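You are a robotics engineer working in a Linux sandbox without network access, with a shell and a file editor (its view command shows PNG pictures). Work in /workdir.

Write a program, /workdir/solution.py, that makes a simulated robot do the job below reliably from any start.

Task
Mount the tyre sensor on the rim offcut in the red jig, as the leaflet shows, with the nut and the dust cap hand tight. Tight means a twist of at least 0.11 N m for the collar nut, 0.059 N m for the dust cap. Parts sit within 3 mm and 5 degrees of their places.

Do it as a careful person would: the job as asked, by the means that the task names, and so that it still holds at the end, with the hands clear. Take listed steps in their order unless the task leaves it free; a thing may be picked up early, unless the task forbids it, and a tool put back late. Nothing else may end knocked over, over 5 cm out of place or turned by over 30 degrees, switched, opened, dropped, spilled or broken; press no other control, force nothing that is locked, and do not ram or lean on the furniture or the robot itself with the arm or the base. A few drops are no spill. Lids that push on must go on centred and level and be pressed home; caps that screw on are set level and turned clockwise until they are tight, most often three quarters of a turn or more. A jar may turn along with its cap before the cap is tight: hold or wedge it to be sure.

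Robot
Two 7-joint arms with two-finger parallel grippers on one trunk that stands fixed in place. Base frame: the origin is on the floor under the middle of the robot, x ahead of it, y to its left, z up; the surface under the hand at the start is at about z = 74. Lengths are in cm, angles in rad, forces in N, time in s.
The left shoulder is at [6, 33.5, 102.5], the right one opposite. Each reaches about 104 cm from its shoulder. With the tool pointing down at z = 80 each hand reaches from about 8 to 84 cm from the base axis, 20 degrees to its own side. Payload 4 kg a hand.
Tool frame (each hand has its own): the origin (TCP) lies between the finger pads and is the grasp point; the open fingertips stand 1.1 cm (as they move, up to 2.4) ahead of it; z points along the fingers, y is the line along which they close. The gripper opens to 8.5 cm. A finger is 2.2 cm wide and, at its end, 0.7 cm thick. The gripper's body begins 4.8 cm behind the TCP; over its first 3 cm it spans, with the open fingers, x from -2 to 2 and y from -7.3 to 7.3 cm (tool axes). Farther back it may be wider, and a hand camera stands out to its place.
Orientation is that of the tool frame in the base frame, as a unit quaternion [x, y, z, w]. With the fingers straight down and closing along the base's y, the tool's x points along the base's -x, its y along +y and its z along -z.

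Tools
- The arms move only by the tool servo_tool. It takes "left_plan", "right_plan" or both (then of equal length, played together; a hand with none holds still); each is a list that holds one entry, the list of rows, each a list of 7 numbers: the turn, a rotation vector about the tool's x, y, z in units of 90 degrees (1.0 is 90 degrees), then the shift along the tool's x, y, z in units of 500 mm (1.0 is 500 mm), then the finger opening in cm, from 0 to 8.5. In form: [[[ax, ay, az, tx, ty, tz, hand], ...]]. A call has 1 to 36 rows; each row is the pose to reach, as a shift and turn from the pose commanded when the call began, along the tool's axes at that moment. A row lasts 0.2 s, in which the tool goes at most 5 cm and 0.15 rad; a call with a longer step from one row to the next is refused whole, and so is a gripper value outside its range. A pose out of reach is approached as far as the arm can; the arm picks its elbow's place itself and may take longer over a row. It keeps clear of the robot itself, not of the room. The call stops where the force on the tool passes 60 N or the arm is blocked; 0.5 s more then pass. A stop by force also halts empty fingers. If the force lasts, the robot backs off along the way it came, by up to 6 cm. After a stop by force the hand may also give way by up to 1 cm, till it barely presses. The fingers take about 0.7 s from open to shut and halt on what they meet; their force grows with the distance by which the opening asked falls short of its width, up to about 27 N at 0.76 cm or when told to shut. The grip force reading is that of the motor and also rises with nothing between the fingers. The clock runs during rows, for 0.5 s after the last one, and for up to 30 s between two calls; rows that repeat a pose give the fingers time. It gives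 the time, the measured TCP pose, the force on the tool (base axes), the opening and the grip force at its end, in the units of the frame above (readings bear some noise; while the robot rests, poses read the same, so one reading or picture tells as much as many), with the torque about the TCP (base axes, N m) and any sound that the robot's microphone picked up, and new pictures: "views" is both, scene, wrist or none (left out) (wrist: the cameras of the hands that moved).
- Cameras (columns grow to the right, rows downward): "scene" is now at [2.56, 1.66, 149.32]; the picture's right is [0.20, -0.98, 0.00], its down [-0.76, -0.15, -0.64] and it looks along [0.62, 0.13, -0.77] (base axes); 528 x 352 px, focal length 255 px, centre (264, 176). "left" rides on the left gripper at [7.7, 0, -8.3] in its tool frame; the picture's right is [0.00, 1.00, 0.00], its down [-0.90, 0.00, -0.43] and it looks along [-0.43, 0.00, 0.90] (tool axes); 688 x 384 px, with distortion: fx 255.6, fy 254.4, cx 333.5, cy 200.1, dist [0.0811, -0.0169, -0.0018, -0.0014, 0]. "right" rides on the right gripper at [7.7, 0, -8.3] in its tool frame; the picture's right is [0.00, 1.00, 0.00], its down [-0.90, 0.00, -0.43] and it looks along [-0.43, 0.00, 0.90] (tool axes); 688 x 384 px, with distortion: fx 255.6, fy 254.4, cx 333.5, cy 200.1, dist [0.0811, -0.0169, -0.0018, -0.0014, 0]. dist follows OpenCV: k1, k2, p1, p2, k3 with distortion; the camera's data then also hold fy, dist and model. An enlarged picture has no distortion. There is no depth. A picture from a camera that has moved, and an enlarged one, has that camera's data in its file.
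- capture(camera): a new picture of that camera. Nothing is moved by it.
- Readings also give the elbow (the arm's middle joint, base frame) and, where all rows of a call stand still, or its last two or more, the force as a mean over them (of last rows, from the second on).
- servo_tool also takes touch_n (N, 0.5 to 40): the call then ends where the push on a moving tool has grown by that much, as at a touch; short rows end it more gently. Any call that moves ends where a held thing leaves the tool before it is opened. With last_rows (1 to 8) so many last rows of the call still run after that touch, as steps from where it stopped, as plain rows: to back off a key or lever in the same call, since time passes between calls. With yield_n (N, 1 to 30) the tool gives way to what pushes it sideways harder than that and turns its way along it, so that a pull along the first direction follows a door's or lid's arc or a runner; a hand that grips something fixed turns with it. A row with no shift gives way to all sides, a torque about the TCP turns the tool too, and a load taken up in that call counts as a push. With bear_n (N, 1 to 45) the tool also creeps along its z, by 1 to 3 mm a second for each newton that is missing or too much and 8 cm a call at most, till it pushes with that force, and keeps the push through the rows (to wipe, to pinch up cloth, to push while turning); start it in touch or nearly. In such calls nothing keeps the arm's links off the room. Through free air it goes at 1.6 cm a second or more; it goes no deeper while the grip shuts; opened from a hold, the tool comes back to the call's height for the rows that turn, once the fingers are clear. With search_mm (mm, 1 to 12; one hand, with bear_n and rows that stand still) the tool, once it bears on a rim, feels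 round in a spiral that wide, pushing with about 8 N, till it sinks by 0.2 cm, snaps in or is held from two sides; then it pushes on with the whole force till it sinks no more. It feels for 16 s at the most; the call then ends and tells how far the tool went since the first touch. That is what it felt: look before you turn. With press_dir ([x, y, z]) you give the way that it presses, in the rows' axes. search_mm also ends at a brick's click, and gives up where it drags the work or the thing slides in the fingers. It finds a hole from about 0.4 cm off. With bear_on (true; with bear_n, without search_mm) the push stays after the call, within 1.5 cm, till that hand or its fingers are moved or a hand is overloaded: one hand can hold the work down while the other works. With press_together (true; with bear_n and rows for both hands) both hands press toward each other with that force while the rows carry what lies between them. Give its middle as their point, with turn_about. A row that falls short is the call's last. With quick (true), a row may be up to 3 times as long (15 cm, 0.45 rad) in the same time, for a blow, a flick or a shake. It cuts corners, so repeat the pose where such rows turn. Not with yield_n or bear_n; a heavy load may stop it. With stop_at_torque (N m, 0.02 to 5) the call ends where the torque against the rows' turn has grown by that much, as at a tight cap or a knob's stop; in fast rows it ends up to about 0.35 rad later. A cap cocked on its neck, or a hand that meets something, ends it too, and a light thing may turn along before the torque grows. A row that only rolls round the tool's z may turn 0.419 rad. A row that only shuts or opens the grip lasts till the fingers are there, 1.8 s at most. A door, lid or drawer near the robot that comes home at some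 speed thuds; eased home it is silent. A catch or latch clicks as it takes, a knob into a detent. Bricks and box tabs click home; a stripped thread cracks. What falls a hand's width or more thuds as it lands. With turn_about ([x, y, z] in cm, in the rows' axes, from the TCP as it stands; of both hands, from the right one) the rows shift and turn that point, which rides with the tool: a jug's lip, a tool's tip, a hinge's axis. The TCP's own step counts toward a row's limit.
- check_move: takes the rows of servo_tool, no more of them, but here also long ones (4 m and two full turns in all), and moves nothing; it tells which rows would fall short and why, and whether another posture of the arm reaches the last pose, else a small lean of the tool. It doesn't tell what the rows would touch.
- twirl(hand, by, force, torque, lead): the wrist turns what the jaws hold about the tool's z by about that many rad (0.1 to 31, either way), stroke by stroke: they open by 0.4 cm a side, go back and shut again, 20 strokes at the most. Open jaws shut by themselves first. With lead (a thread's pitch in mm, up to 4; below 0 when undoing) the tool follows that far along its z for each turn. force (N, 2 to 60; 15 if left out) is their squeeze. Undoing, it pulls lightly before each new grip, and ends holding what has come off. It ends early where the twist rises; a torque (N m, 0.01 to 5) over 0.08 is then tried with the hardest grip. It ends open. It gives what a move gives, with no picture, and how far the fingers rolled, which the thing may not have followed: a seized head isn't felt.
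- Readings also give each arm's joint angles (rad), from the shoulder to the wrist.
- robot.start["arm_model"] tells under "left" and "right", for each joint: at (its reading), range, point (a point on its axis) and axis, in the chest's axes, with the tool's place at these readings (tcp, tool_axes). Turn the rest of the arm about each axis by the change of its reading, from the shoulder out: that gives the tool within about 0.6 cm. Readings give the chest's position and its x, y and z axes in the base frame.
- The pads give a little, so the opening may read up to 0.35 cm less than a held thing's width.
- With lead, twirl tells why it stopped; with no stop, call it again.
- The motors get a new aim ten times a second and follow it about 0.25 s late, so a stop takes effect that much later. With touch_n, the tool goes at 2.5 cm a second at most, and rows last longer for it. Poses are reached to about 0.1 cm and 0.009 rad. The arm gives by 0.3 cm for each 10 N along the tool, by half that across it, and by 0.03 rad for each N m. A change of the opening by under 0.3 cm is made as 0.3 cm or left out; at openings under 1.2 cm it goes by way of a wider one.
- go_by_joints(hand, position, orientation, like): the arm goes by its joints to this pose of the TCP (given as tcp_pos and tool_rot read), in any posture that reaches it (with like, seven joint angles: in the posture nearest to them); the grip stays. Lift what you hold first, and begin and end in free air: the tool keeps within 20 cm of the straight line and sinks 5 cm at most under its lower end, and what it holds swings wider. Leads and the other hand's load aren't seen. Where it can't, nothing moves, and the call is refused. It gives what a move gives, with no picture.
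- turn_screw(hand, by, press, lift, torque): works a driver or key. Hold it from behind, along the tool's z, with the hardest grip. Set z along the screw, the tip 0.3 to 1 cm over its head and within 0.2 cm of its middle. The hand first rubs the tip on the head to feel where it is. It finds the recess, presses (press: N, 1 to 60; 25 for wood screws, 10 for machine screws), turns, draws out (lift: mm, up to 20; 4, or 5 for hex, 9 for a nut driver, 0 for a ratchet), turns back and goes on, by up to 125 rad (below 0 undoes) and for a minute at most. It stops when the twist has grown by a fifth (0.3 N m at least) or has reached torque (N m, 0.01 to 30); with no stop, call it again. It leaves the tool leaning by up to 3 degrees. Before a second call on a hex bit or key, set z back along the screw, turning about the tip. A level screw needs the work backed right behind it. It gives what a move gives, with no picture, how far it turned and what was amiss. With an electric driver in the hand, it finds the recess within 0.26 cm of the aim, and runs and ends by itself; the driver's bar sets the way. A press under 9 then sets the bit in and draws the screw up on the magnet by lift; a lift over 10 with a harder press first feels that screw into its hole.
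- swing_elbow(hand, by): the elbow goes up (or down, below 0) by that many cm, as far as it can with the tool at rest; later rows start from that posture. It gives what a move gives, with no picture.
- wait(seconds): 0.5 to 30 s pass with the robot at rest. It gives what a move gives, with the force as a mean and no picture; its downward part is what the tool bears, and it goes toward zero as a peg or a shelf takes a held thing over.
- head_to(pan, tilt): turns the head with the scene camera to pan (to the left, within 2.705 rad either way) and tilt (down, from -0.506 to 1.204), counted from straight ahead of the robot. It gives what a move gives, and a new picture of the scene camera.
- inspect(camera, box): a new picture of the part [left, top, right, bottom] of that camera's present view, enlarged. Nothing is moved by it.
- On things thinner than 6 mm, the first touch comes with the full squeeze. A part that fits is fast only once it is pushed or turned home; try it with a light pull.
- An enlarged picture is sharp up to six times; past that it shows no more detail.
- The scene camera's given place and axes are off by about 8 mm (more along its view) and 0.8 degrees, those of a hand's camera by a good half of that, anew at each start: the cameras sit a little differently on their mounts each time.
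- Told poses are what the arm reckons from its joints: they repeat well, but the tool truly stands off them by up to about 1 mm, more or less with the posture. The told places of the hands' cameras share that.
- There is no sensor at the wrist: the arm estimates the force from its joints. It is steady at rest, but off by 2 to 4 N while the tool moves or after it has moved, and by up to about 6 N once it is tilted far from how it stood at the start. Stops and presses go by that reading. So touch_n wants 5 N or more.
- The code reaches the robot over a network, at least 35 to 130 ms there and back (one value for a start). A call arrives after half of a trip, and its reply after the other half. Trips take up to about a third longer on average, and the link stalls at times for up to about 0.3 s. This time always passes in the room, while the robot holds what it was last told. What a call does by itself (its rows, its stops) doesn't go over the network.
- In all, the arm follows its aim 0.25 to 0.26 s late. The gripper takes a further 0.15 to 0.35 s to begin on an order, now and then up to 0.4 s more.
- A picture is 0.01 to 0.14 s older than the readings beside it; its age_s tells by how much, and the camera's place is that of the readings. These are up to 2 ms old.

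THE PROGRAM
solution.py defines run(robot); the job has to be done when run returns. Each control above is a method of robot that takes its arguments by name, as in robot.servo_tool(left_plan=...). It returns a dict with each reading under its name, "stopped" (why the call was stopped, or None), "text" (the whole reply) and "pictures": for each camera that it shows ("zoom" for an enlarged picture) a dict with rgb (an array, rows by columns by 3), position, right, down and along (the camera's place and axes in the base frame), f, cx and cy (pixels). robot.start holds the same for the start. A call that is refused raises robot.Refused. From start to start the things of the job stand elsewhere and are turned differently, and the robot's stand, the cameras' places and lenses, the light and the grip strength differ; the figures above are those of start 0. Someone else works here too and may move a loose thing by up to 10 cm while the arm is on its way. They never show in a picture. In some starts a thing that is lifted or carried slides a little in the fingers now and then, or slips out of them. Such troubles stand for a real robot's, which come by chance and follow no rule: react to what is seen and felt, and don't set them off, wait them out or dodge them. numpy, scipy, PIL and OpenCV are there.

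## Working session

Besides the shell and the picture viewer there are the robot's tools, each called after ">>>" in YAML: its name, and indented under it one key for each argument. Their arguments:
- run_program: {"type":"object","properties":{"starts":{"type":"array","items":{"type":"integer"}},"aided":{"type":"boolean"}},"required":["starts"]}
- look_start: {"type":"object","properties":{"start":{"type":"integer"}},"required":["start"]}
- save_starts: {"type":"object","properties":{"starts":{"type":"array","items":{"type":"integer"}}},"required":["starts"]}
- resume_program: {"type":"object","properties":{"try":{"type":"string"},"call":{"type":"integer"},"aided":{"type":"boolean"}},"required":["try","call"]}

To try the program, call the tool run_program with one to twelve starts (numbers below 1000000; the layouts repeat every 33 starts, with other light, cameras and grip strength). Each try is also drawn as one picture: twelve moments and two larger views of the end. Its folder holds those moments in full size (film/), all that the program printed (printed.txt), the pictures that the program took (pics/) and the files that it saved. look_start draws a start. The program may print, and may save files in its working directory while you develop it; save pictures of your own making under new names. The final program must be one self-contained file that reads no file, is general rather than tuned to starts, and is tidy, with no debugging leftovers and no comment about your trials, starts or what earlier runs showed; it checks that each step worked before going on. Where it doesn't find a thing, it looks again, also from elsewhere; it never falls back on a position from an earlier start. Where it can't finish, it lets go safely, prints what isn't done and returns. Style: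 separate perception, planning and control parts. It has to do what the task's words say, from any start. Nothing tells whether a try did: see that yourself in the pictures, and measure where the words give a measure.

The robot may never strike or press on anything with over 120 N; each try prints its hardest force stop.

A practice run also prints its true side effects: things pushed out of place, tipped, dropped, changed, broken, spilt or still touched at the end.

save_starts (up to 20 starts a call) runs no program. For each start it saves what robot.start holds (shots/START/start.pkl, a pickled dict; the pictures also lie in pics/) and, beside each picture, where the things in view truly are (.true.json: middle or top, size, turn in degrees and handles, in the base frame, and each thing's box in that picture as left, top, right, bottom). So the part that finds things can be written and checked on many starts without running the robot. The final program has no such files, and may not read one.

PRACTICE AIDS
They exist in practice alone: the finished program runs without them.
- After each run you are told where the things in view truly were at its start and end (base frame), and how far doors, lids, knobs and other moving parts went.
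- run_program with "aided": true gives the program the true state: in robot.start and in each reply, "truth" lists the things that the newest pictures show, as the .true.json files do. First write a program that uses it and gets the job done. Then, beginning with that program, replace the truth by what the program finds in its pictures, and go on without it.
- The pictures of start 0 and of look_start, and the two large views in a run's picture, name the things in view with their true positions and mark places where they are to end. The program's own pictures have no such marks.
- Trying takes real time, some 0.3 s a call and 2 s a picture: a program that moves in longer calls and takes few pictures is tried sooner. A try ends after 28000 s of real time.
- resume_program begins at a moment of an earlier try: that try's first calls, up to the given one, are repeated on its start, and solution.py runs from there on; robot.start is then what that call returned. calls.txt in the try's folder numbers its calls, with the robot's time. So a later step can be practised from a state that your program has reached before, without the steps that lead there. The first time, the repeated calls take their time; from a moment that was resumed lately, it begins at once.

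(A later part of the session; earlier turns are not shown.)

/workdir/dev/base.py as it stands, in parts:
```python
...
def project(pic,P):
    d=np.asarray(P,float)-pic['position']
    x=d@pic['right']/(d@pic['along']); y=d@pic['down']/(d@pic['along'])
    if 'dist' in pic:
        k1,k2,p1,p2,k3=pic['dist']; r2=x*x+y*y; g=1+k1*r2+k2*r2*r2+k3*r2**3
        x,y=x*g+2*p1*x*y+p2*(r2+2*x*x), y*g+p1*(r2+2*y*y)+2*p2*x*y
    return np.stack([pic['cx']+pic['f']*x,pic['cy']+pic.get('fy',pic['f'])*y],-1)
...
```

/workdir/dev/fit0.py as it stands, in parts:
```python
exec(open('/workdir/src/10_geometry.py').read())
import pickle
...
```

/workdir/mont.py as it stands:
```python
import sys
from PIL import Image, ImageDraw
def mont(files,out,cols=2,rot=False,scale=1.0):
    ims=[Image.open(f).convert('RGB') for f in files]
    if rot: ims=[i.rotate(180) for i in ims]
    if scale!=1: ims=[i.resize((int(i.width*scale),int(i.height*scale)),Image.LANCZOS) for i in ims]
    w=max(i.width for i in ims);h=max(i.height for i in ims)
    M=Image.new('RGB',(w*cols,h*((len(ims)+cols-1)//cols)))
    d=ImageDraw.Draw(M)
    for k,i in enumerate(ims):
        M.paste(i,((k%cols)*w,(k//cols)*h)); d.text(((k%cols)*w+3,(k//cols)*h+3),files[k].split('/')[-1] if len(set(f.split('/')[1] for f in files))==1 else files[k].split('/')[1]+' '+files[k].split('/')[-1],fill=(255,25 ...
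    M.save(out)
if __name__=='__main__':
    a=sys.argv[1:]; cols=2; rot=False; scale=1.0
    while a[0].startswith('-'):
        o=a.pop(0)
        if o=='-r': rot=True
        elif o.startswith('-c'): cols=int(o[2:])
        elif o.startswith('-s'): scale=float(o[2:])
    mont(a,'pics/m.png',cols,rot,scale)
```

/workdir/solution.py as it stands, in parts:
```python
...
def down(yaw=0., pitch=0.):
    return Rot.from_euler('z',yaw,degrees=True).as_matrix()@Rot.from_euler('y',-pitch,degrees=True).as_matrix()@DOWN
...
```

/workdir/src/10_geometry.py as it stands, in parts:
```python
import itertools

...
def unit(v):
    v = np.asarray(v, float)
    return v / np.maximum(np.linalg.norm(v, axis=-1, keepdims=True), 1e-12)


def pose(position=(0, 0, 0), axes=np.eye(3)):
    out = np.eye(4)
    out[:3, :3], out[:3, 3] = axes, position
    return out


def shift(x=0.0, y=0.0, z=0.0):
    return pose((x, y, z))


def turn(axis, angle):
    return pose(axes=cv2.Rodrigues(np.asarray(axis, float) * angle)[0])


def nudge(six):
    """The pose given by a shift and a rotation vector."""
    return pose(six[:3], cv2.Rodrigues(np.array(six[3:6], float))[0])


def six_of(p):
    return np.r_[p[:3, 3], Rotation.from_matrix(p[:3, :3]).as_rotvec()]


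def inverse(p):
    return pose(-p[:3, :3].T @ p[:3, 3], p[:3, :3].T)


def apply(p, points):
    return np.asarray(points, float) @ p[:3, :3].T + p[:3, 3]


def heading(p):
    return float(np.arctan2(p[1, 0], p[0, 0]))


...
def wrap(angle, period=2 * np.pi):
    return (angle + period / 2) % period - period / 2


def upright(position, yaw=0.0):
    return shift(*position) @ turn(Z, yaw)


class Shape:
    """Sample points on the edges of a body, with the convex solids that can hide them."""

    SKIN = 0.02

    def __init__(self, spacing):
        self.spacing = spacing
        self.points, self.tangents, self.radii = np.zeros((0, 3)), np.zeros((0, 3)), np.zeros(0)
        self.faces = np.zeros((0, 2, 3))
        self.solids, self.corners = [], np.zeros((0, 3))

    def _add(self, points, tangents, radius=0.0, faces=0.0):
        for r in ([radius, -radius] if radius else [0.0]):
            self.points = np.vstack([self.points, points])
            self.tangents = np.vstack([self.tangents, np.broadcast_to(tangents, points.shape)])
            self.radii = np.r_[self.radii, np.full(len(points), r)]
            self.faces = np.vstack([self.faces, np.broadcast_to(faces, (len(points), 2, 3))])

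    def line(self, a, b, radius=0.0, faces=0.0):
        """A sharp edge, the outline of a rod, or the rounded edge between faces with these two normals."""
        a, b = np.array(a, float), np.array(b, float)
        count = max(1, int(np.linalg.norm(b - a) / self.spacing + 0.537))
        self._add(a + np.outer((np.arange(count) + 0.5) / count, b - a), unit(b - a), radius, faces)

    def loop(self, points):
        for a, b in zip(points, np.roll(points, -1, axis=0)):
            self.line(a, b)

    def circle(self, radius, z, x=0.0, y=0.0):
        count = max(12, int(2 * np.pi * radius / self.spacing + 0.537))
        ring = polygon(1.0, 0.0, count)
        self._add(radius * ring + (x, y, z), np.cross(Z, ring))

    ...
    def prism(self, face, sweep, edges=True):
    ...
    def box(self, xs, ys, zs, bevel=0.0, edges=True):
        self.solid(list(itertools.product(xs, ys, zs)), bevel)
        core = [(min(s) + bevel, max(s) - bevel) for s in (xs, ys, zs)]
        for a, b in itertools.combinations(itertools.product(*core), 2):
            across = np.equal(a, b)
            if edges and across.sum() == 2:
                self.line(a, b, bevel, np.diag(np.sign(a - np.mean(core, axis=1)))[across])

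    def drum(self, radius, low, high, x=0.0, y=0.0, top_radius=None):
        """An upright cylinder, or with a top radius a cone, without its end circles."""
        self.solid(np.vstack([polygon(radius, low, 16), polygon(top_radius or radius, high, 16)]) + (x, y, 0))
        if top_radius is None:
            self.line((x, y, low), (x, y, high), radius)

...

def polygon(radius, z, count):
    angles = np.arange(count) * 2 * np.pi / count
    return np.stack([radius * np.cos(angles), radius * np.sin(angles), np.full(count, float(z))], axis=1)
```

View /workdir/pics/m.png

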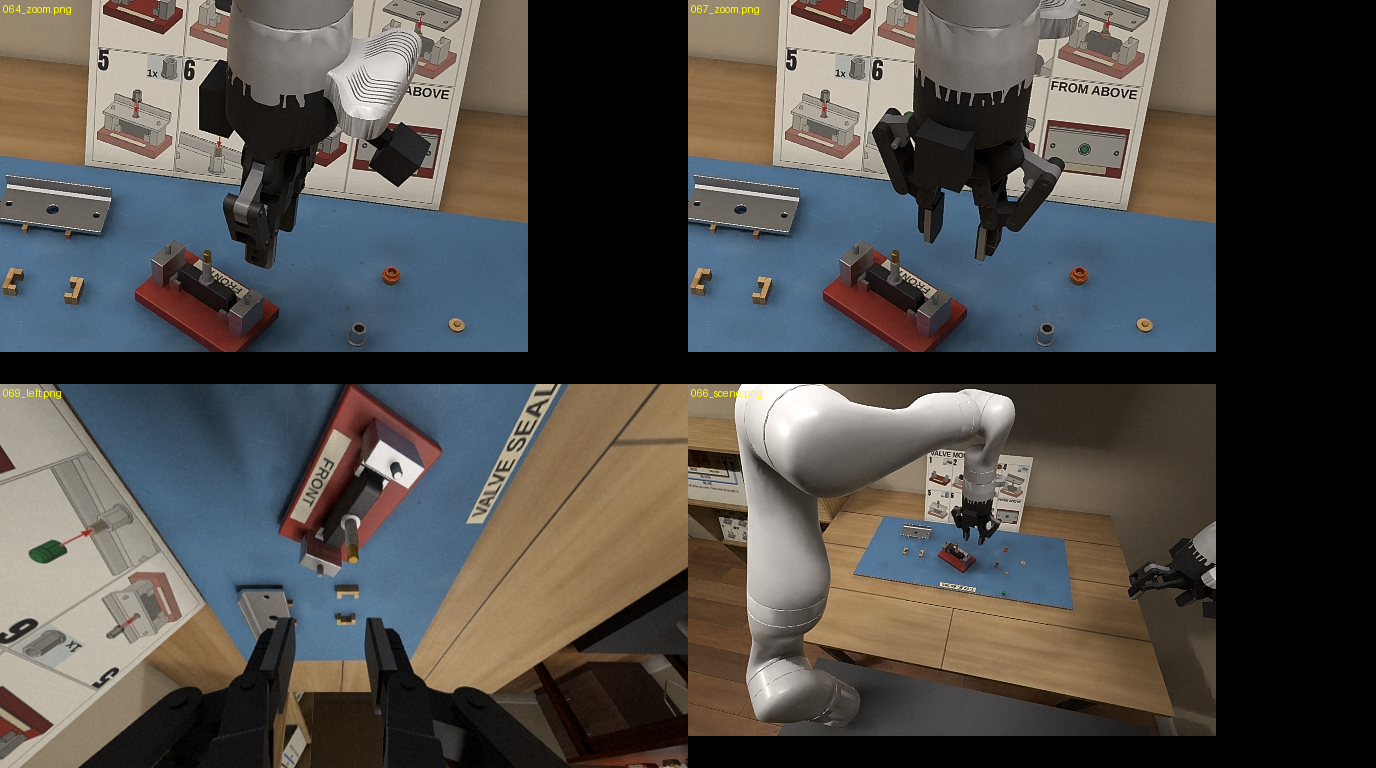

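```bash
cd /workdir && python3 - <<'EOF'
s=open('src/10_geometry.py').read()
# move the Shape class to its own place and add the helpers the rest needs
s=s.replace('''def upright(position, yaw=0.0):
    return shift(*position) @ turn(Z, yaw)
''','''def upright(position, yaw=0.0):
    return shift(*position) @ turn(Z, yaw)


def raised(p, height):
    return shift(z=height) @ p


def distance(a, b):
    return float(np.linalg.norm(a[:3, 3] - b[:3, 3]))


def swing(start, end):
    """The rotation vector that takes one direction to another by the shortest way."""
    axis = np.cross(start, end)
    return unit(axis) * np.arctan2(np.linalg.norm(axis), np.dot(start, end))


def polygon(radius, z, count):
    angles = np.arange(count) * 2 * np.pi / count
    return np.stack([radius * np.cos(angles), radius * np.sin(angles), np.full(count, float(z))], axis=1)
''')
s=s[:s.rindex('\n\ndef polygon')]
s+='''
    def gap(self, points):
        """How far, at least, the nearest of these points is outside the body."""
        return min((points @ planes[:, :3].T + planes[:, 3]).max(axis=1).min() for planes in self.solids)
'''
open('src/10_geometry.py','w').write(s)
EOF
cat > src/20_models.py <<'EOF'

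# ======================================================================================
# Models. A part's frame has its origin in the middle of its underside, with z up.
# ======================================================================================

JIG_DECK, JIG_POSTS, PIN_SPAN = 1.8, 5.25, 5.1
SENSOR_COLLAR, STEM_TIP = 3.2, 7.2
LABEL = np.array([(-4.0, -3.7, JIG_DECK), (4.0, -3.7, JIG_DECK), (4.0, -2.3, JIG_DECK), (-4.0, -2.3, JIG_DECK)])


def jig_shape():
    shape = Shape(0.3)
    shape.box((-6.5, 6.5), (-4.0, 4.0), (0.0, JIG_DECK), 0.25)
    shape.loop(LABEL)
    wall = ((0.0, JIG_DECK), (0.0, 2.99), (0.15, 3.19), (0.5, 3.19), (0.5, JIG_DECK))
    for end in (-1, 1):
        shape.box((end * 4.3, end * 5.9), (-1.79, 1.79), (JIG_DECK, JIG_POSTS), 0.06)
        shape.drum(0.3, JIG_POSTS, 6.19, end * PIN_SPAN)
        shape.circle(0.3, JIG_POSTS, end * PIN_SPAN)
        shape.circle(0.2, 6.39, end * PIN_SPAN)
        shape.prism([(end * (3.4 + out), -1.25, z) for out, z in wall], (0, 2.5, 0))
        for side in (-1, 1):
            shape.prism([(end * 2.65, side * (0.75 + out), z) for out, z in wall], (end * 0.75, 0, 0))
    return shape


def sensor_shape():
    shape = Shape(0.15)
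    arc = [(2.62 + 0.69 * np.cos(a), 2.26 + 0.69 * np.sin(a)) for a in np.linspace(0, np.pi / 2, 5)]
    profile = [(3.31, 0.0)] + arc
    profile += [(-x, z) for x, z in profile[::-1]]
    shape.prism([(x, -0.69, z) for x, z in profile], (0, 1.38, 0), edges=False)
    for side in (-1, 1):
        shape.loop([(x, side * 0.69, z) for x, z in profile])
        shape.line((side * 3.31, -0.69, 0), (side * 3.31, 0.69, 0))
    for radius, low, high in ((0.75, 2.95, SENSOR_COLLAR), (0.458, SENSOR_COLLAR, 5.87), (0.376, 6.0, 7.1)):
        shape.drum(radius, low, high)
        shape.circle(radius, low)
    shape.drum(0.376, 7.1, STEM_TIP, top_radius=0.3)
    for radius, z in ((0.75, SENSOR_COLLAR), (0.376, 7.1), (0.3, STEM_TIP)):
        shape.circle(radius, z)
    return shape


def grommet_shape():
    shape = Shape(0.1)
    for radius, low, high in ((0.95, 0.0, 0.25), (0.66, 0.25, 0.71)):
        shape.drum(radius, low, high)
        shape.circle(radius, low)
        shape.circle(radius, high)
    shape.circle(0.48, 0.0)
    shape.circle(0.48, 0.71)
    return shape


def rim_shape():
    shape = Shape(0.3)
    plate = ((-2.37, 0.0), (-2.37, 0.4), (2.35, 0.4), (2.5, 0.0))
    bend = ((2.35, 0.4), (2.8, 0.8), (3.2, 0.65), (2.5, 0.0))
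    lip = ((2.8, 0.8), (2.8, 1.95), (3.0, 2.1), (3.2, 1.95), (3.2, 0.65))
    for face in (plate, bend, lip):
        shape.prism([(-6.19, y, z) for y, z in face], (12.38, 0, 0), edges=False)
    profile = plate[:3] + lip + plate[3:]
    for y, z in profile:
        shape.line((-6.19, y, z), (6.19, y, z))
    for end in (-1, 1):
        shape.loop([(end * 6.19, y, z) for y, z in profile])
    for x, radius in ((-PIN_SPAN, 0.39), (0.0, 0.72), (PIN_SPAN, 0.39)):
        shape.circle(radius, 0.0, x)
        shape.circle(radius, 0.4, x)
    return shape


def nut_shape():
    shape = Shape(0.1)
    shape.drum(0.945, 0.0, 0.17)
    shape.prism(polygon(0.814, 0.22, 6), (0, 0, 1.65))
    for radius, z in ((0.945, 0.0), (0.945, 0.17), (0.49, 0.0), (0.49, 1.87)):
        shape.circle(radius, z)
    return shape


def cap_shape():
    shape = Shape(0.08)
    shape.drum(0.646, 0.0, 1.4)
    shape.drum(0.646, 1.4, 1.56, top_radius=0.5)
    for radius, z in ((0.646, 0.0), (0.646, 1.4), (0.5, 1.56), (0.4, 0.0)):
        shape.circle(radius, z)
    return shape


def tip_lead(opening):
    """How far the fingertips stand ahead of the TCP at this opening."""
    return float(np.sqrt(5.75**2 - (opening / 2 - 0.55) ** 2) - 3.3)


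@functools.lru_cache(maxsize=64)
def hand_shape(opening):
    """The hand in the tool frame. Only the pads have edges; the rest hides things and takes up room."""
    shape = Shape(0.15)
    tip = tip_lead(opening)
    pad = ((-1.1, 3.75), (-1.1, 1.4), (-0.75, 0.0), (0.75, 0.0), (1.1, 1.4), (1.1, 3.75))
    back = ((0.7, 0.6), (1.25, 0.7), (1.75, 3.8), (0.7, 3.8))
    links = ((0.05, 3.7), (1.75, 3.4), (3.2, 4.6), (3.2, 9.0), (0.6 - opening / 2, 9.0))
    for side in (-1, 1):
        shape.prism([(x, side * opening / 2, tip - up) for x, up in pad], (0, side * 0.75, 0))
        for half, face in ((0.9, back), (2.0, links)):
            shape.prism([(-half, side * (opening / 2 + out), tip - up) for out, up in face], (2 * half, 0, 0), False)
    shape.box((-2.0, 2.0), (-3.0, 3.0), (-8.0, -4.8), edges=False)
    shape.box((-3.9, 3.9), (-4.3, 4.3), (-14.0, -7.8), edges=False)
    shape.box((-6.8, -3.9), (-2.2, 2.2), (-15.0, -8.0), edges=False)
    shape.box((-4.7, 8.0), (-4.7, 4.7), (-31.0, -14.0), edges=False)
    return shape


def camera_shape():
    shape = Shape(1.0)
    shape.box((6.0, 10.6), (-1.8, 1.8), (-12.0, -7.4), edges=False)
    return shape


CAMERA_BODY = camera_shape()


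@dataclass(frozen=True, eq=False)
class Part:
    name: str
    shape: Shape
    colour: str
    turns: int  # how often it looks the same in a full turn about its z; 0 if it is round
    seat: float = 0.0  # the height of its underside in the jig's frame once it is set in place
    hold: tuple = (0.0, 0.0, 0.0)  # the point that goes between the pads, which close along the part's y
    width: float = 0.0  # its width there
    depth: float = 0.0  # how far the fingertips reach past that point
    fallen: tuple = ()  # the angles about its x at which it can lie after a fall

    @property
    def middle(self):
        return (self.shape.corners.min(axis=0) + self.shape.corners.max(axis=0)) / 2

    @property
    def radius(self):
        return float(np.linalg.norm(self.shape.corners - self.middle, axis=1).max())

    def resting(self, roll):
        """Its pose when rolled by this angle, on the plane z = 0 with its middle over the origin."""
        rolled = turn(X, roll)
        x, y, _ = apply(rolled, self.middle)
        return shift(-x, -y, -apply(rolled, self.shape.corners)[:, 2].min()) @ rolled


JIG = Part("jig", jig_shape(), "red", 1)
SENSOR = Part("sensor", sensor_shape(), "grey", 2, JIG_DECK, (0, 0, 2.0), 1.38, 0.7, (np.pi / 2,))
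GROMMET = Part("grommet", grommet_shape(), "orange", 0, JIG_DECK + SENSOR_COLLAR, (0, 0, 0.12), 1.9, 0.35, (np.pi,))
RIM = Part("rim", rim_shape(), "grey", 1, JIG_POSTS, (0, 0.41, 0.3), 5.57, 0.55, (-1.57, -2.82))
NUT = Part("collar nut", nut_shape(), "grey", 6, 6.38, (0, 0, 1.25), 1.41, 0.5, (1.71, np.pi))
CAP = Part("dust cap", cap_shape(), "green", 0, 8.23, (0, 0, 0.9), 1.29, 0.45, (np.pi / 2, np.pi))
ORDER = (SENSOR, GROMMET, RIM, NUT, CAP)
EOF
sed -i 's/^import itertools$/import functools\nimport itertools\nfrom dataclasses import dataclass/' src/10_geometry.py
cat > src/50_control.py <<'EOF'

# ======================================================================================
# Control: one arm, moved along straight lines.
# ======================================================================================


class Arm:
    """Sends rows to one arm and keeps track of the pose that they are counted from."""

    ROWS, ROW_TURN = 18, 0.14

    def __init__(self, robot, side):
        self.robot, self.side = robot, side
        self.reach = Reach(robot.start, side)
        self._read(robot.start)
        self.aim, self.opening = self.pose, min(self.width, 8.5)

    def _read(self, reply):
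        self.pose = tool_pose(reply, self.side)
        self.width = float(reply[self.side + "_width"])
        self.force = np.array(reply[self.side + "_contact_force"], float)
        self.stopped = reply["stopped"]
        return reply

    def _play(self, poses, **options):
        """Run through the poses in one call; tells whether it got to the end."""
        steps = [six_of(inverse(self.aim) @ p) for p in poses]
        rows = [[*map(float, s[3:] / (np.pi / 2)), *map(float, s[:3] / 50), float(self.opening)] for s in steps]
        self._read(self.robot.servo_tool(**{self.side + "_plan": [rows]}, views="none", **options))
        if self.stopped:
            self.aim = self.pose
        else:
            slack = six_of(inverse(poses[-1]) @ self.pose)
            self.aim = poses[-1] @ nudge(0.25 * slack * (np.linalg.norm(slack[:3]) < 0.12))
        return not self.stopped

    def _line(self, goal, step):
        """Poses from the aim to the goal, rolling the way round that the wrist allows."""
        start, end = self.reach.coordinates(self.aim), self.reach.coordinates(goal)
        change = end - start
        angle = np.hypot(*change[3:5]) + abs(change[5])
        count = int(np.ceil(max(np.linalg.norm(change[:3]) / step, angle / self.ROW_TURN, 1)))
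        return [tool_at(start + change * k / count) for k in range(1, count + 1)]

    def move(self, goal, step=4.0, settle=False):
        """Go through free air."""
        poses = [self.reach.drawn_in(p) for p in self._line(goal, step)]
        poses += poses[-1:] * (2 * settle)
        for first in range(0, len(poses), self.ROWS):
            if not self._play(poses[first:first + self.ROWS]):
                raise Trouble(self.stopped)

    def feel(self, goal, force=7.0, step=0.3):
        """Go slowly till the goal or a touch; tells whether it got to the goal."""
        poses = self._line(goal, step) + [goal]
        return all(self._play(poses[k:k + self.ROWS], touch_n=force) for k in range(0, len(poses), self.ROWS))

    def grip(self, opening):
        self.opening = float(np.clip(opening, 0.0, 8.5))
        self._play([self.aim])
EOF
cat > src/40_planning.py <<'EOF'

# ======================================================================================
# Planning: where the arm reaches, how to take a part and how to set it down.
# ======================================================================================

TOOL_DOWN = turn(Y, np.pi)


class Trouble(Exception):
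    """A step did not go as planned."""


def tool_at(coordinates):
    """The tool pose for x, y, z, a lean about the base's x and y, and a yaw about the tool's own axis."""
    return nudge([*coordinates[:5], 0.0]) @ turn(Z, coordinates[5]) @ TOOL_DOWN


def tool_axes(yaw, pitch=0.0):
    """Fingers down with a level closing line; a pitch leans the fingertips toward the camera's side."""
    return turn(Z, yaw) @ TOOL_DOWN @ turn(Y, pitch)


class Reach:
    """What one arm can get to with its elbow up."""

    SPARE = 0.9

    def __init__(self, start, side):
        model = start["arm_model"][side]
        chest = pose(start["chest position"], np.transpose(start["chest axes"]))
        self.shoulder, elbow, wrist = apply(chest, model["point"])[[1, 3, 5]]
        self.upper, self.fore = np.linalg.norm(elbow - self.shoulder), np.linalg.norm(wrist - elbow)
        self.hand = np.linalg.norm(apply(chest, model["tcp"]) - wrist)
        self.span = self.upper + self.fore - self.SPARE
        self.bend = model["range"][5][1]

    def bearing(self, point):
        return float(np.arctan2(*(point - self.shoulder)[1::-1]))

    def wrist(self, tool):
        """The wrist as seen from the shoulder."""
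        return tool[:3, 3] - self.hand * tool[:3, 2] - self.shoulder

    def coordinates(self, tool):
        """The inverse of tool_at, with the yaw that lies within the wrist's roll."""
        tilt = swing(-Z, tool[:3, 2])
        yaw = heading(turn(-tilt, 1.0) @ tool @ TOOL_DOWN)
        middle = self.bearing(tool[:3, 3]) + np.pi
        return np.r_[tool[:3, 3], tilt[:2], middle + wrap(yaw - middle)]

    def roll(self, tool):
        """How far the wrist is rolled from the middle of its range."""
        return self.coordinates(tool)[5] - self.bearing(tool[:3, 3]) - np.pi

    def drawn_in(self, tool):
        """The pose itself, or the one at its height that is just within reach."""
        x, y, z = self.wrist(tool)
        share = min(np.sqrt(max((self.span + 0.3) ** 2 - z**2, 0.0)) / np.hypot(x, y), 1.0) - 1
        return shift(share * x, share * y) @ tool
EOF
cat > src/30_perception.py <<'EOF'

def tool_pose(reply, side):
    return pose(reply[side + "_tcp_pos"], Rotation.from_quat(reply[side + "_tool_rot"]).as_matrix())
EOF
cat > dev/c1.py <<'EOF'

def run(robot):
    np.set_printoptions(precision=2,suppress=True,linewidth=200)
    L=Arm(robot,'left'); R=Arm(robot,'right')
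    R._play([shift(-2*k,-3.5*k,0.5*k)@R.aim@turn(Z,0.08*k) for k in range(1,6)])
    mount=inverse(L.pose)@pose(robot.start['pictures']['left']['position'],np.stack([robot.start['pictures']['left'][k] for k in('right','down','along')],1))
    T=tool_axes(np.pi,0.445); cam=(T@mount)[:3,3]
    L.move(shift(*(np.array([57,7,112])-cam))@T,settle=True)
    r=robot.capture(camera='left'); tr={t['name']:t for t in r['truth']}
    for v in (0,128):
        for u in (10,222,434): robot.inspect(camera='left',box=[u,v,u+244,v+136+8*0])
    print(L.pose,r['left_joint angles'],r['right_joint angles'],r['right_tcp_pos'])
    J=np.array(tr['valve jig']['centre'])-[0,0,1]; az=L.reach.bearing(J)
    L.opening=5.0
    for yaw,pitch in ((180,.45),(90,0.25),(40,-0.3),(270,-.1),(320,-.4)):
        T=tool_axes(az+np.radians(yaw),pitch)
        G=shift(*J)@T@shift(-1.0,0,-13.5)
        try: L.move(G,settle=True)
        except Trouble as e: print('trouble',e)
        r=robot.capture(camera='left') if False else None
        robot.inspect(camera='left',box=[133,85,533,309])
        print(yaw,pitch,six_of(inverse(G)@L.pose),L.width,robot.wait(seconds=.5)['left_joint angles'])
EOF
cat > build.sh <<'EOF'
#!/bin/bash
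# usage: build.sh [extra files]; concatenates the sources into solution.py
cd /workdir && cat src/[0-5]*.py "${@:-src/60_job.py}" > solution.py && python3 -c "import ast;ast.parse(open('solution.py').read())" && python3 -c "exec(open('solution.py').read())"
EOF
chmod +x build.sh; ./build.sh dev/c1.py
```

```text
(no output)
```

>>> run_program:
  starts: [0,1,2,3,4,5,8,10,12,13,19,20]
  aided: true

```text
start 0: the program crashed; ended at 9 s after 10 calls; force stops 0; side effects: none; picture: runs/022_start0/film.png
truly, at the start (base frame, cm): valve jig middle [72.2, 14.9, 78.3], turned 95.0 degrees; upright tyre sensor middle [60.0, 29.0, 78.7], turned -90.0 degrees; sealing grommet middle [68.0, -7.0, 76.3], turned -90.0 degrees; wheel rim offcut middle [70.9, 31.0, 76.9], turned -90.0 degrees; collar nut middle [70.8, -13.9, 76.0], turned -67.0 degrees; dust cap middle [49.1, -3.5, 75.9], turned -3.0 degrees; blue parts board middle [63.0, 9.0, 75.1], turned -90.0 degrees
truly, at the end (base frame, cm): valve jig middle [72.2, 14.9, 78.3], turned 95.0 degrees; upright tyre sensor middle [60.0, 29.0, 78.7], turned -90.0 degrees; sealing grommet middle [68.0, -7.0, 76.3], turned -90.0 degrees; wheel rim offcut middle [70.9, 31.0, 76.9], turned -90.0 degrees; collar nut middle [70.8, -13.9, 76.0], turned -67.0 degrees; dust cap middle [49.1, -3.5, 75.9], turned -3.0 degrees; blue parts board middle [63.0, 9.0, 75.1], turned -90.0 degrees; valve mount leaflet middle [89.8, 9.0, 87.3], turned -90.0 degrees
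Traceback (most recent call last):
  File "solution.py", line 468, in run
    print(L.pose,r['left_joint angles'],r['right_joint angles'],r['right_tcp_pos'])
                 ~^^^^^^^^^^^^^^^^^^^^^
KeyError: 'left_joint angles'

start 1: the program crashed; ended at 9 s after 10 calls; force stops 0; side effects: none; picture: runs/022_start1/film.png
truly, at the start (base frame, cm): valve jig middle [66.2, 7.3, 78.3], turned -18.0 degrees; upright tyre sensor middle [60.0, 24.0, 78.7], turned -90.0 degrees; sealing grommet middle [68.0, -12.0, 76.3], turned -90.0 degrees; wheel rim offcut middle [70.9, 26.0, 76.9], turned -90.0 degrees; collar nut middle [59.3, -10.2, 76.0], turned 140.0 degrees; dust cap middle [50.8, -11.8, 75.9], turned -101.0 degrees; blue parts board middle [63.0, 4.0, 75.1], turned -90.0 degrees
truly, at the end (base frame, cm): valve jig middle [66.2, 7.3, 78.3], turned -18.0 degrees; upright tyre sensor middle [60.0, 24.0, 78.7], turned -90.0 degrees; sealing grommet middle [68.0, -12.0, 76.3], turned -90.0 degrees; wheel rim offcut middle [70.9, 26.0, 76.9], turned -90.0 degrees; collar nut middle [59.3, -10.2, 76.0], turned 140.0 degrees; dust cap middle [50.8, -11.8, 75.9], turned -101.0 degrees; blue parts board middle [63.0, 4.0, 75.1], turned -90.0 degrees; valve mount leaflet middle [89.8, 4.0, 87.3], turned -90.0 degrees
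Traceback (most recent call last):
  File "solution.py", line 468, in run
    print(L.pose,r['left_joint angles'],r['right_joint angles'],r['right_tcp_pos'])
                 ~^^^^^^^^^^^^^^^^^^^^^
KeyError: 'left_joint angles'

start 2: the program crashed; ended at 9 s after 10 calls; force stops 0; side effects: none; picture: runs/022_start2/film.png
truly, at the start (base frame, cm): valve jig middle [64.2, 14.7, 78.3], turned -124.0 degrees; upright tyre sensor middle [60.0, 29.0, 78.7], turned -90.0 degrees; sealing grommet middle [68.0, -7.0, 76.3], turned -90.0 degrees; wheel rim offcut middle [70.9, 31.0, 76.9], turned -90.0 degrees; collar nut middle [63.0, -14.0, 76.4], turned -90.0 degrees; dust cap middle [56.2, 3.0, 75.9], turned -47.0 degrees; blue parts board middle [63.0, 9.0, 75.1], turned -90.0 degrees
truly, at the end (base frame, cm): valve jig middle [64.2, 14.7, 78.3], turned -124.0 degrees; upright tyre sensor middle [60.0, 29.0, 78.7], turned -90.0 degrees; sealing grommet middle [68.0, -7.0, 76.3], turned -90.0 degrees; wheel rim offcut middle [70.9, 31.0, 76.9], turned -90.0 degrees; collar nut middle [63.0, -14.0, 76.4], turned -90.0 degrees; dust cap middle [56.2, 3.0, 75.9], turned -47.0 degrees; blue parts board middle [63.0, 9.0, 75.1], turned -90.0 degrees; valve mount leaflet middle [89.8, 9.0, 87.3], turned -90.0 degrees
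Traceback (most recent call last):
  File "solution.py", line 468, in run
    print(L.pose,r['left_joint angles'],r['right_joint angles'],r['right_tcp_pos'])
                 ~^^^^^^^^^^^^^^^^^^^^^
KeyError: 'left_joint angles'

start 3: the program crashed; ended at 10 s after 10 calls; force stops 0; side effects: none; picture: runs/022_start3/film.png
truly, at the start (base frame, cm): valve jig middle [64.7, 4.3, 78.3], turned -99.0 degrees; upright tyre sensor middle [64.9, 33.8, 78.7], turned -90.0 degrees; sealing grommet middle [73.0, -2.1, 76.3], turned -90.0 degrees; wheel rim offcut middle [75.8, 35.8, 76.9], turned -90.0 degrees; collar nut middle [70.1, -9.0, 76.0], turned -70.0 degrees; dust cap middle [54.4, -3.2, 75.9], turned 162.0 degrees; blue parts board middle [68.0, 13.9, 75.1], turned -90.0 degrees
truly, at the end (base frame, cm): valve jig middle [64.7, 4.3, 78.3], turned -99.0 degrees; upright tyre sensor middle [64.9, 33.8, 78.7], turned -90.0 degrees; sealing grommet middle [73.0, -2.1, 76.3], turned -90.0 degrees; wheel rim offcut middle [75.8, 35.8, 76.9], turned -90.0 degrees; collar nut middle [70.1, -9.0, 76.0], turned -70.0 degrees; dust cap middle [54.4, -3.2, 75.9], turned 162.0 degrees; blue parts board middle [68.0, 13.9, 75.1], turned -90.0 degrees
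Traceback (most recent call last):
  File "solution.py", line 468, in run
    print(L.pose,r['left_joint angles'],r['right_joint angles'],r['right_tcp_pos'])
                 ~^^^^^^^^^^^^^^^^^^^^^
KeyError: 'left_joint angles'

start 4: the program crashed; ended at 9 s after 10 calls; force stops 0; side effects: none; picture: runs/022_start4/film.png
truly, at the start (base frame, cm): valve jig middle [67.1, 15.0, 78.3], turned -99.0 degrees; upright tyre sensor middle [60.0, 29.0, 78.7], turned -90.0 degrees; sealing grommet middle [68.0, -7.0, 76.3], turned -90.0 degrees; wheel rim offcut middle [70.9, 31.0, 76.9], turned -90.0 degrees; collar nut middle [72.0, -14.2, 76.0], turned 94.0 degrees; dust cap middle [49.9, 0.9, 75.9], turned -79.0 degrees; blue parts board middle [63.0, 9.0, 75.1], turned -90.0 degrees
truly, at the end (base frame, cm): valve jig middle [67.1, 15.0, 78.3], turned -99.0 degrees; upright tyre sensor middle [60.0, 29.0, 78.7], turned -90.0 degrees; sealing grommet middle [68.0, -7.0, 76.3], turned -90.0 degrees; wheel rim offcut middle [70.9, 31.0, 76.9], turned -90.0 degrees; collar nut middle [72.0, -14.2, 76.0], turned 94.0 degrees; dust cap middle [49.9, 0.9, 75.9], turned -79.0 degrees; blue parts board middle [63.0, 9.0, 75.1], turned -90.0 degrees; valve mount leaflet middle [89.8, 9.0, 87.3], turned -90.0 degrees
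Traceback (most recent call last):
  File "solution.py", line 468, in run
    print(L.pose,r['left_joint angles'],r['right_joint angles'],r['right_tcp_pos'])
                 ~^^^^^^^^^^^^^^^^^^^^^
KeyError: 'left_joint angles'

start 5: the program crashed; ended at 10 s after 10 calls; force stops 0; side effects: none; picture: runs/022_start5/film.png
truly, at the start (base frame, cm): valve jig middle [69.2, 10.4, 78.3], turned -56.0 degrees; upright tyre sensor middle [65.0, 34.0, 78.7], turned -90.0 degrees; sealing grommet middle [73.0, -2.0, 76.3], turned -90.0 degrees; wheel rim offcut middle [75.9, 36.0, 76.9], turned -90.0 degrees; collar nut middle [68.0, -9.0, 76.4], turned -90.0 degrees; dust cap middle [52.7, -0.6, 75.9], turned -17.0 degrees; blue parts board middle [68.0, 14.0, 75.1], turned -90.0 degrees
truly, at the end (base frame, cm): valve jig middle [69.2, 10.4, 78.3], turned -56.0 degrees; upright tyre sensor middle [65.0, 34.0, 78.7], turned -90.0 degrees; sealing grommet middle [73.0, -2.0, 76.3], turned -90.0 degrees; wheel rim offcut middle [75.9, 36.0, 76.9], turned -90.0 degrees; collar nut middle [68.0, -9.0, 76.4], turned -90.0 degrees; dust cap middle [52.7, -0.6, 75.9], turned -17.0 degrees; blue parts board middle [68.0, 14.0, 75.1], turned -90.0 degrees
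Traceback (most recent call last):
  File "solution.py", line 468, in run
    print(L.pose,r['left_joint angles'],r['right_joint angles'],r['right_tcp_pos'])
                 ~^^^^^^^^^^^^^^^^^^^^^
KeyError: 'left_joint angles'

start 8: the program crashed; ended at 9 s after 10 calls; force stops 0; side effects: none; picture: runs/022_start8/film.png
truly, at the start (base frame, cm): valve jig middle [67.4, 9.8, 78.3], turned -133.0 degrees; upright tyre sensor middle [60.0, 29.0, 78.7], turned -90.0 degrees; sealing grommet middle [68.0, -7.0, 76.3], turned -90.0 degrees; wheel rim offcut middle [70.9, 31.0, 76.9], turned -90.0 degrees; collar nut middle [68.6, -13.2, 76.0], turned 24.0 degrees; dust cap middle [53.9, 25.0, 75.9], turned -2.0 degrees; blue parts board middle [63.0, 9.0, 75.1], turned -90.0 degrees
truly, at the end (base frame, cm): valve jig middle [67.4, 9.8, 78.3], turned -133.0 degrees; upright tyre sensor middle [60.0, 29.0, 78.7], turned -90.0 degrees; sealing grommet middle [68.0, -7.0, 76.3], turned -90.0 degrees; wheel rim offcut middle [70.9, 31.0, 76.9], turned -90.0 degrees; collar nut middle [68.6, -13.2, 76.0], turned 24.0 degrees; dust cap middle [53.9, 25.0, 75.9], turned -2.0 degrees; blue parts board middle [63.0, 9.0, 75.1], turned -90.0 degrees; valve mount leaflet middle [89.8, 9.0, 87.3], turned -90.0 degrees
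Traceback (most recent call last):
  File "solution.py", line 468, in run
    print(L.pose,r['left_joint angles'],r['right_joint angles'],r['right_tcp_pos'])
                 ~^^^^^^^^^^^^^^^^^^^^^
KeyError: 'left_joint angles'

start 10: the program crashed; ended at 9 s after 10 calls; force stops 0; side effects: none; picture: runs/022_start10/film.png
truly, at the start (base frame, cm): valve jig middle [69.9, 4.7, 78.3], turned 152.0 degrees; upright tyre sensor middle [60.0, 24.0, 78.7], turned -90.0 degrees; sealing grommet middle [68.0, -12.0, 76.3], turned -90.0 degrees; wheel rim offcut middle [70.9, 26.0, 76.9], turned -90.0 degrees; collar nut middle [59.2, -15.3, 76.0], turned -40.0 degrees; dust cap middle [47.3, -15.1, 75.9], turned -40.0 degrees; blue parts board middle [63.0, 4.0, 75.1], turned -90.0 degrees
truly, at the end (base frame, cm): valve jig middle [69.9, 4.7, 78.3], turned 152.0 degrees; upright tyre sensor middle [60.0, 24.0, 78.7], turned -90.0 degrees; sealing grommet middle [68.0, -12.0, 76.3], turned -90.0 degrees; wheel rim offcut middle [70.9, 26.0, 76.9], turned -90.0 degrees; collar nut middle [59.2, -15.3, 76.0], turned -40.0 degrees; dust cap middle [47.3, -15.1, 75.9], turned -40.0 degrees; blue parts board middle [63.0, 4.0, 75.1], turned -90.0 degrees; valve mount leaflet middle [89.8, 4.0, 87.3], turned -90.0 degrees
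Traceback (most recent call last):
  File "solution.py", line 468, in run
    print(L.pose,r['left_joint angles'],r['right_joint angles'],r['right_tcp_pos'])
                 ~^^^^^^^^^^^^^^^^^^^^^
KeyError: 'left_joint angles'

start 12: the program crashed; ended at 10 s after 10 calls; force stops 0; side effects: none; picture: runs/022_start12/film.png
truly, at the start (base frame, cm): valve jig middle [70.3, -0.7, 78.3], turned -113.0 degrees; upright tyre sensor middle [65.0, 19.0, 78.7], turned -90.0 degrees; sealing grommet middle [73.0, -17.0, 76.3], turned -90.0 degrees; wheel rim offcut middle [75.9, 21.0, 76.9], turned -90.0 degrees; collar nut middle [66.0, -23.1, 76.0], turned 83.0 degrees; dust cap middle [62.7, 9.1, 75.9], turned -77.0 degrees; blue parts board middle [68.0, -1.0, 75.1], turned -90.0 degrees
truly, at the end (base frame, cm): valve jig middle [70.3, -0.7, 78.3], turned -113.0 degrees; upright tyre sensor middle [65.0, 19.0, 78.7], turned -90.0 degrees; sealing grommet middle [73.0, -17.0, 76.3], turned -90.0 degrees; wheel rim offcut middle [75.9, 21.0, 76.9], turned -90.0 degrees; collar nut middle [66.0, -23.1, 76.0], turned 83.0 degrees; dust cap middle [62.7, 9.1, 75.9], turned -77.0 degrees; blue parts board middle [68.0, -1.0, 75.1], turned -90.0 degrees
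Traceback (most recent call last):
  File "solution.py", line 468, in run
    print(L.pose,r['left_joint angles'],r['right_joint angles'],r['right_tcp_pos'])
                 ~^^^^^^^^^^^^^^^^^^^^^
KeyError: 'left_joint angles'

start 13: the program crashed; ended at 10 s after 10 calls; force stops 0; side effects: none; picture: runs/022_start13/film.png
truly, at the start (base frame, cm): valve jig middle [72.1, 3.9, 78.3], turned 121.0 degrees; upright tyre sensor middle [60.0, 29.0, 78.7], turned -90.0 degrees; sealing grommet middle [68.0, -7.0, 76.3], turned -90.0 degrees; wheel rim offcut middle [70.9, 31.0, 76.9], turned -90.0 degrees; collar nut middle [63.0, -14.0, 76.4], turned -90.0 degrees; dust cap middle [52.4, 17.0, 75.9], turned -63.0 degrees; blue parts board middle [63.0, 9.0, 75.1], turned -90.0 degrees
truly, at the end (base frame, cm): valve jig middle [72.1, 3.9, 78.3], turned 121.0 degrees; upright tyre sensor middle [60.0, 29.0, 78.7], turned -90.0 degrees; sealing grommet middle [68.0, -7.0, 76.3], turned -90.0 degrees; wheel rim offcut middle [70.9, 31.0, 76.9], turned -90.0 degrees; collar nut middle [63.0, -14.0, 76.4], turned -90.0 degrees; dust cap middle [52.4, 17.0, 75.9], turned -63.0 degrees; blue parts board middle [63.0, 9.0, 75.1], turned -90.0 degrees; valve mount leaflet middle [89.8, 9.0, 87.3], turned -90.0 degrees
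Traceback (most recent call last):
  File "solution.py", line 468, in run
    print(L.pose,r['left_joint angles'],r['right_joint angles'],r['right_tcp_pos'])
                 ~^^^^^^^^^^^^^^^^^^^^^
KeyError: 'left_joint angles'

start 19: the program crashed; ended at 9 s after 10 calls; force stops 0; side effects: none; picture: runs/022_start19/film.png
truly, at the start (base frame, cm): valve jig middle [60.6, -6.4, 78.3], turned 85.0 degrees; upright tyre sensor middle [60.0, 19.0, 78.7], turned -90.0 degrees; sealing grommet middle [68.0, -17.0, 76.3], turned -90.0 degrees; wheel rim offcut middle [70.9, 21.0, 76.9], turned -90.0 degrees; collar nut middle [73.3, -23.3, 76.0], turned -73.0 degrees; dust cap middle [50.0, -3.9, 75.9], turned -50.0 degrees; blue parts board middle [63.0, -1.0, 75.1], turned -90.0 degrees
truly, at the end (base frame, cm): valve jig middle [60.6, -6.4, 78.3], turned 85.0 degrees; upright tyre sensor middle [60.0, 19.0, 78.7], turned -90.0 degrees; sealing grommet middle [68.0, -17.0, 76.3], turned -90.0 degrees; wheel rim offcut middle [70.9, 21.0, 76.9], turned -90.0 degrees; collar nut middle [73.3, -23.3, 76.0], turned -73.0 degrees; dust cap middle [50.0, -3.9, 75.9], turned -50.0 degrees; blue parts board middle [63.0, -1.0, 75.1], turned -90.0 degrees; valve mount leaflet middle [90.1, 2.8, 87.3], turned -90.0 degrees
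Traceback (most recent call last):
  File "solution.py", line 468, in run
    print(L.pose,r['left_joint angles'],r['right_joint angles'],r['right_tcp_pos'])
                 ~^^^^^^^^^^^^^^^^^^^^^
KeyError: 'left_joint angles'

start 20: the program crashed; ended at 9 s after 10 calls; force stops 0; side effects: none; picture: runs/022_start20/film.png
truly, at the start (base frame, cm): valve jig middle [69.9, 11.0, 78.3], turned -85.0 degrees; upright tyre sensor middle [60.0, 29.0, 78.7], turned -90.0 degrees; sealing grommet middle [68.0, -7.0, 76.3], turned -90.0 degrees; wheel rim offcut middle [70.9, 31.0, 76.9], turned -90.0 degrees; collar nut middle [74.1, -14.6, 76.0], turned 3.0 degrees; dust cap middle [56.9, 23.8, 75.9], turned -8.0 degrees; blue parts board middle [63.0, 9.0, 75.1], turned -90.0 degrees; valve mount leaflet middle [89.8, 9.0, 87.3], turned -90.0 degrees
truly, at the end (base frame, cm): valve jig middle [69.9, 11.0, 78.3], turned -85.0 degrees; upright tyre sensor middle [60.0, 29.0, 78.7], turned -90.0 degrees; sealing grommet middle [68.0, -7.0, 76.3], turned -90.0 degrees; wheel rim offcut middle [70.9, 31.0, 76.9], turned -90.0 degrees; collar nut middle [74.1, -14.6, 76.0], turned 3.0 degrees; dust cap middle [56.9, 23.8, 75.9], turned -8.0 degrees; blue parts board middle [63.0, 9.0, 75.1], turned -90.0 degrees; valve mount leaflet middle [89.8, 9.0, 87.3], turned -90.0 degrees
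Traceback (most recent call last):
  File "solution.py", line 468, in run
    print(L.pose,r['left_joint angles'],r['right_joint angles'],r['right_tcp_pos'])
                 ~^^^^^^^^^^^^^^^^^^^^^
KeyError: 'left_joint angles'
```

```bash
cd /workdir; ls runs | tail -12; cat runs/*_start12/printed.txt
```

```text
022_start0
022_start1
022_start10
022_start12
022_start13
022_start19
022_start2
022_start20
022_start3
022_start4
022_start5
022_start8
Traceback (most recent call last):
  File "solution.py", line 468, in run
    print(L.pose,r['left_joint angles'],r['right_joint angles'],r['right_tcp_pos'])
                 ~^^^^^^^^^^^^^^^^^^^^^
KeyError: 'left_joint angles'
```

```bash
cd /workdir && ls runs/022_start12/pics | grep png | tr '\n' ' '; cat runs/022_start12/pics/*zoom.json | head -c 500; rm -f pics/m.png; python3 mont.py -c3 -s0.75 runs/022_start{0,3,12,19,10,8}/pics/*left.png 2>&1 | tail -1; python3 - <<'EOF'
import glob,subprocess
fs=[sorted(glob.glob(f'/workdir/runs/022_start{s}/pics/*left.png'))[-1][9:] for s in (0,3,12,19,10,8)]
subprocess.run(['python3','mont.py','-c3','-s0.75']+fs,cwd='/workdir')
EOF
```

```text
000_left.png 000_right.png 000_scene.png 005_left.png 006_zoom.png 007_zoom.png 008_zoom.png 009_zoom.png 010_zoom.png 011_zoom.png {"position": [56.95, 7.03, 112.03], "right": [-0.0032, -1.0, 0.003], "down": [-1.0, 0.0032, -0.002], "along": [0.002, -0.003, -1.0], "f": 736.9, "cx": 882.0, "cy": 551.7, "age_s": 0.054}{"position": [56.95, 7.03, 112.04], "right": [-0.0032, -1.0, 0.0031], "down": [-1.0, 0.0032, -0.0021], "along": [0.0021, -0.0031, -1.0], "f": 736.9, "cx": 314.5, "cy": 557.1, "age_s": 0.025}{"position": [56.95, 7.03, 112.04], "right": [-0.0032, -1.0, 0.0031], "down": [-1.0, 0.0032, -0.0021], "along": [0.0021, -0.
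```

View /workdir/pics/m.png

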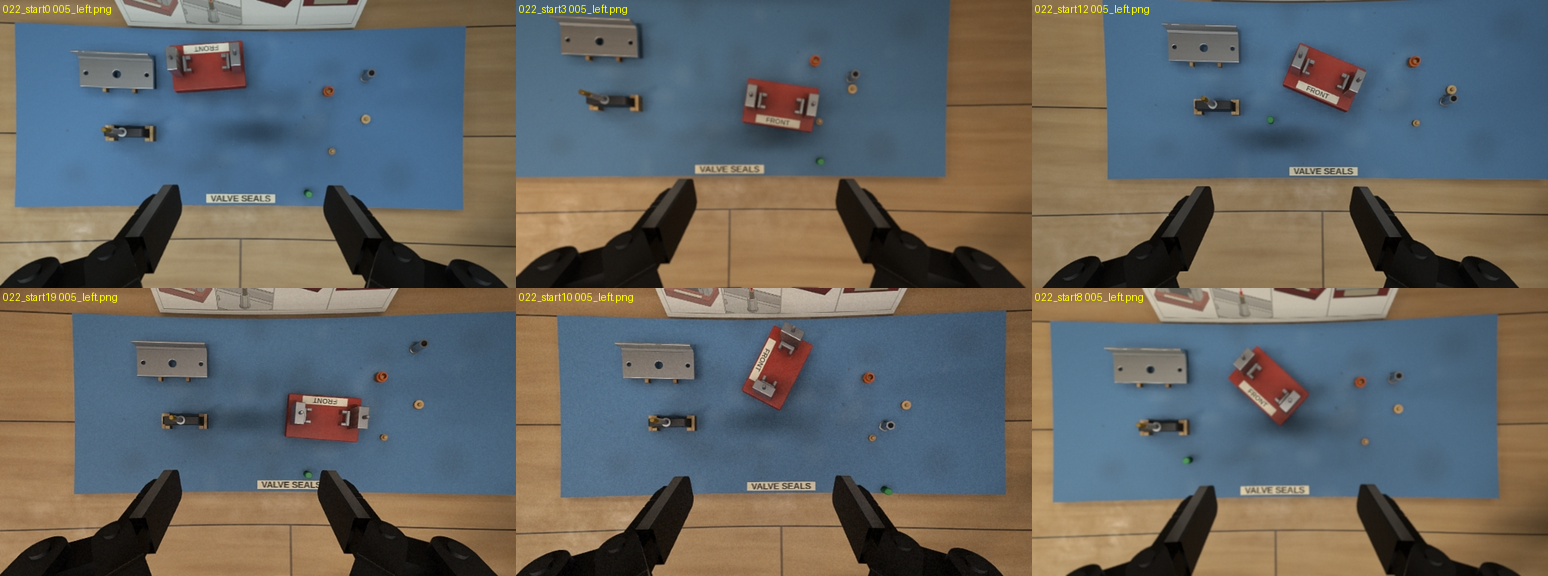

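```bash
cd /workdir && cat > dev/load.py <<'EOF'
import glob,json,os,sys,time,pickle
import numpy as np, cv2
np.set_printoptions(precision=3,suppress=True,linewidth=200)
for f in sorted(glob.glob('/workdir/src/[0-5]*.py')): exec(open(f).read())
def picture(f):
    p=json.load(open(f[:-4]+'.json')); p['rgb']=cv2.imread(f)[...,::-1].copy(); return p
def truth(s):
    T={}
    for f in glob.glob(f'/workdir/shots/{s%33}/pics/*.true.json'):
        for t in json.load(open(f))['things']: T[t['name']]=t
    return T
def tile(ims,cols,out='/workdir/pics/m.png'):
    h=max(i.shape[0] for i in ims); w=max(i.shape[1] for i in ims)
    M=np.zeros((h*((len(ims)+cols-1)//cols),w*cols,3),np.uint8)
    for k,i in enumerate(ims): M[k//cols*h:k//cols*h+i.shape[0],k%cols*w:k%cols*w+i.shape[1]]=i
    cv2.imwrite(out,M)
EOF
python3 - <<'EOF'
exec(open('/workdir/dev/load.py').read())
exec(open('/workdir/dev/base.py').read().split('class Arm')[0]); exec('def project'+open('/workdir/dev/base.py').read().split('def project')[1])
for s in (0,1,2,3,4,5,8,10,12,13,19,20):
    p=picture(f'runs/022_start{s}/pics/005_left.png'); T=truth(s)
    for k in ('position','right','down','along'): p[k]=np.array(p[k])
    L=np.log(p['rgb'].astype(np.float32)+8); C=cv2.GaussianBlur(np.dstack([L[...,0]-L[...,2],L[...,1]-(L[...,0]+L[...,2])/2]),(0,0),1)
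    blue=C[...,0]<-0.3; wood=(C[...,0]>0.3)
    out=f'{s:2d} board {np.median(C[blue],0).round(2)} {np.percentile(C[blue][:,0],97):.2f} wood {np.median(C[wood],0).round(2)}'
    def win(n,r):
        u,v=project(p,T[n]['centre']).astype(int); return C[v-r:v+r+1,u-r:u+r+1].reshape(-1,2)
    w=win('valve jig',25); out+=f' jig {np.median(w[w[:,1]<-.15],0).round(2)}'
    w=win('sealing grommet',10); out+=f' grom {np.median(w[np.argsort(-w[:,0])[:50]],0).round(2)}'
    w=win('dust cap',10); out+=f' cap {np.median(w[np.argsort(-w[:,1])[:25]],0).round(2)}'
    w=win('collar nut',7); out+=f' nut {np.median(w[np.argsort(-w[:,0])[:50]],0).round(2)}'
    w=win('wheel rim offcut',8); out+=f' rim {np.median(w,0).round(2)}'
    print(out)
EOF
```

```text
 0 board [-0.63  0.06] -0.50 wood [0.43 0.07] jig [ 0.87 -0.33] grom [ 1.07 -0.03] cap [-0.47  0.51] nut [-0.21  0.02] rim [-0.04  0.02]
 1 board [-0.58  0.05] -0.47 wood [0.48 0.06] jig [ 0.86 -0.32] grom [ 1.13 -0.05] cap [-0.4   0.59] nut [-0.1   0.01] rim [0.01 0.01]
 2 board [-0.44  0.05] -0.36 wood [0.62 0.07] jig [ 0.97 -0.31] grom [ 1.29 -0.02] cap [-0.07  0.46] nut [0.27 0.  ] rim [0.17 0.01]
 3 board [-0.42  0.05] -0.35 wood [0.62 0.06] jig [ 0.97 -0.3 ] grom [ 1.22 -0.04] cap [-0.06  0.48] nut [0.08 0.  ] rim [0.17 0.01]
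 4 board [-0.58  0.06] -0.48 wood [0.46 0.08] jig [ 0.88 -0.31] grom [ 1.17 -0.01] cap [-0.36  0.47] nut [-0.25  0.02] rim [-0.03  0.03]
 5 board [-0.52  0.05] -0.44 wood [0.53 0.06] jig [ 0.95 -0.33] grom [ 1.22 -0.02] cap [-0.18  0.45] nut [0.16 0.01] rim [0.09 0.01]
 8 board [-0.47  0.05] -0.39 wood [0.57 0.07] jig [ 0.99 -0.32] grom [ 1.16 -0.04] cap [-0.21  0.54] nut [0. 0.] rim [0.13 0.02]
10 board [-0.46  0.03] -0.38 wood [0.58 0.05] jig [ 1.04 -0.34] grom [ 1.46 -0.01] cap [-0.32  0.63] nut [-0.   -0.01] rim [0.13 0.  ]
12 board [-0.57  0.06] -0.48 wood [0.46 0.07] jig [ 0.94 -0.33] grom [1.41 0.02] cap [-0.24  0.57] nut [-0.02  0.01] rim [0.02 0.01]
13 board [-0.43  0.04] -0.36 wood [0.59 0.06] jig [ 1.07 -0.34] grom [ 1.15 -0.06] cap [-0.07  0.42] nut [ 0.11 -0.  ] rim [0.16 0.01]
19 board [-0.46  0.04] -0.38 wood [0.58 0.05] jig [ 0.88 -0.3 ] grom [1.57 0.02] cap [-0.26  0.52] nut [ 0.11 -0.01] rim [ 0.13 -0.  ]
20 board [-0.47  0.05] -0.39 wood [0.59 0.06] jig [ 1.02 -0.33] grom [ 1.3  -0.02] cap [-0.27  0.57] nut [0.03 0.  ] rim [0.13 0.02]
```

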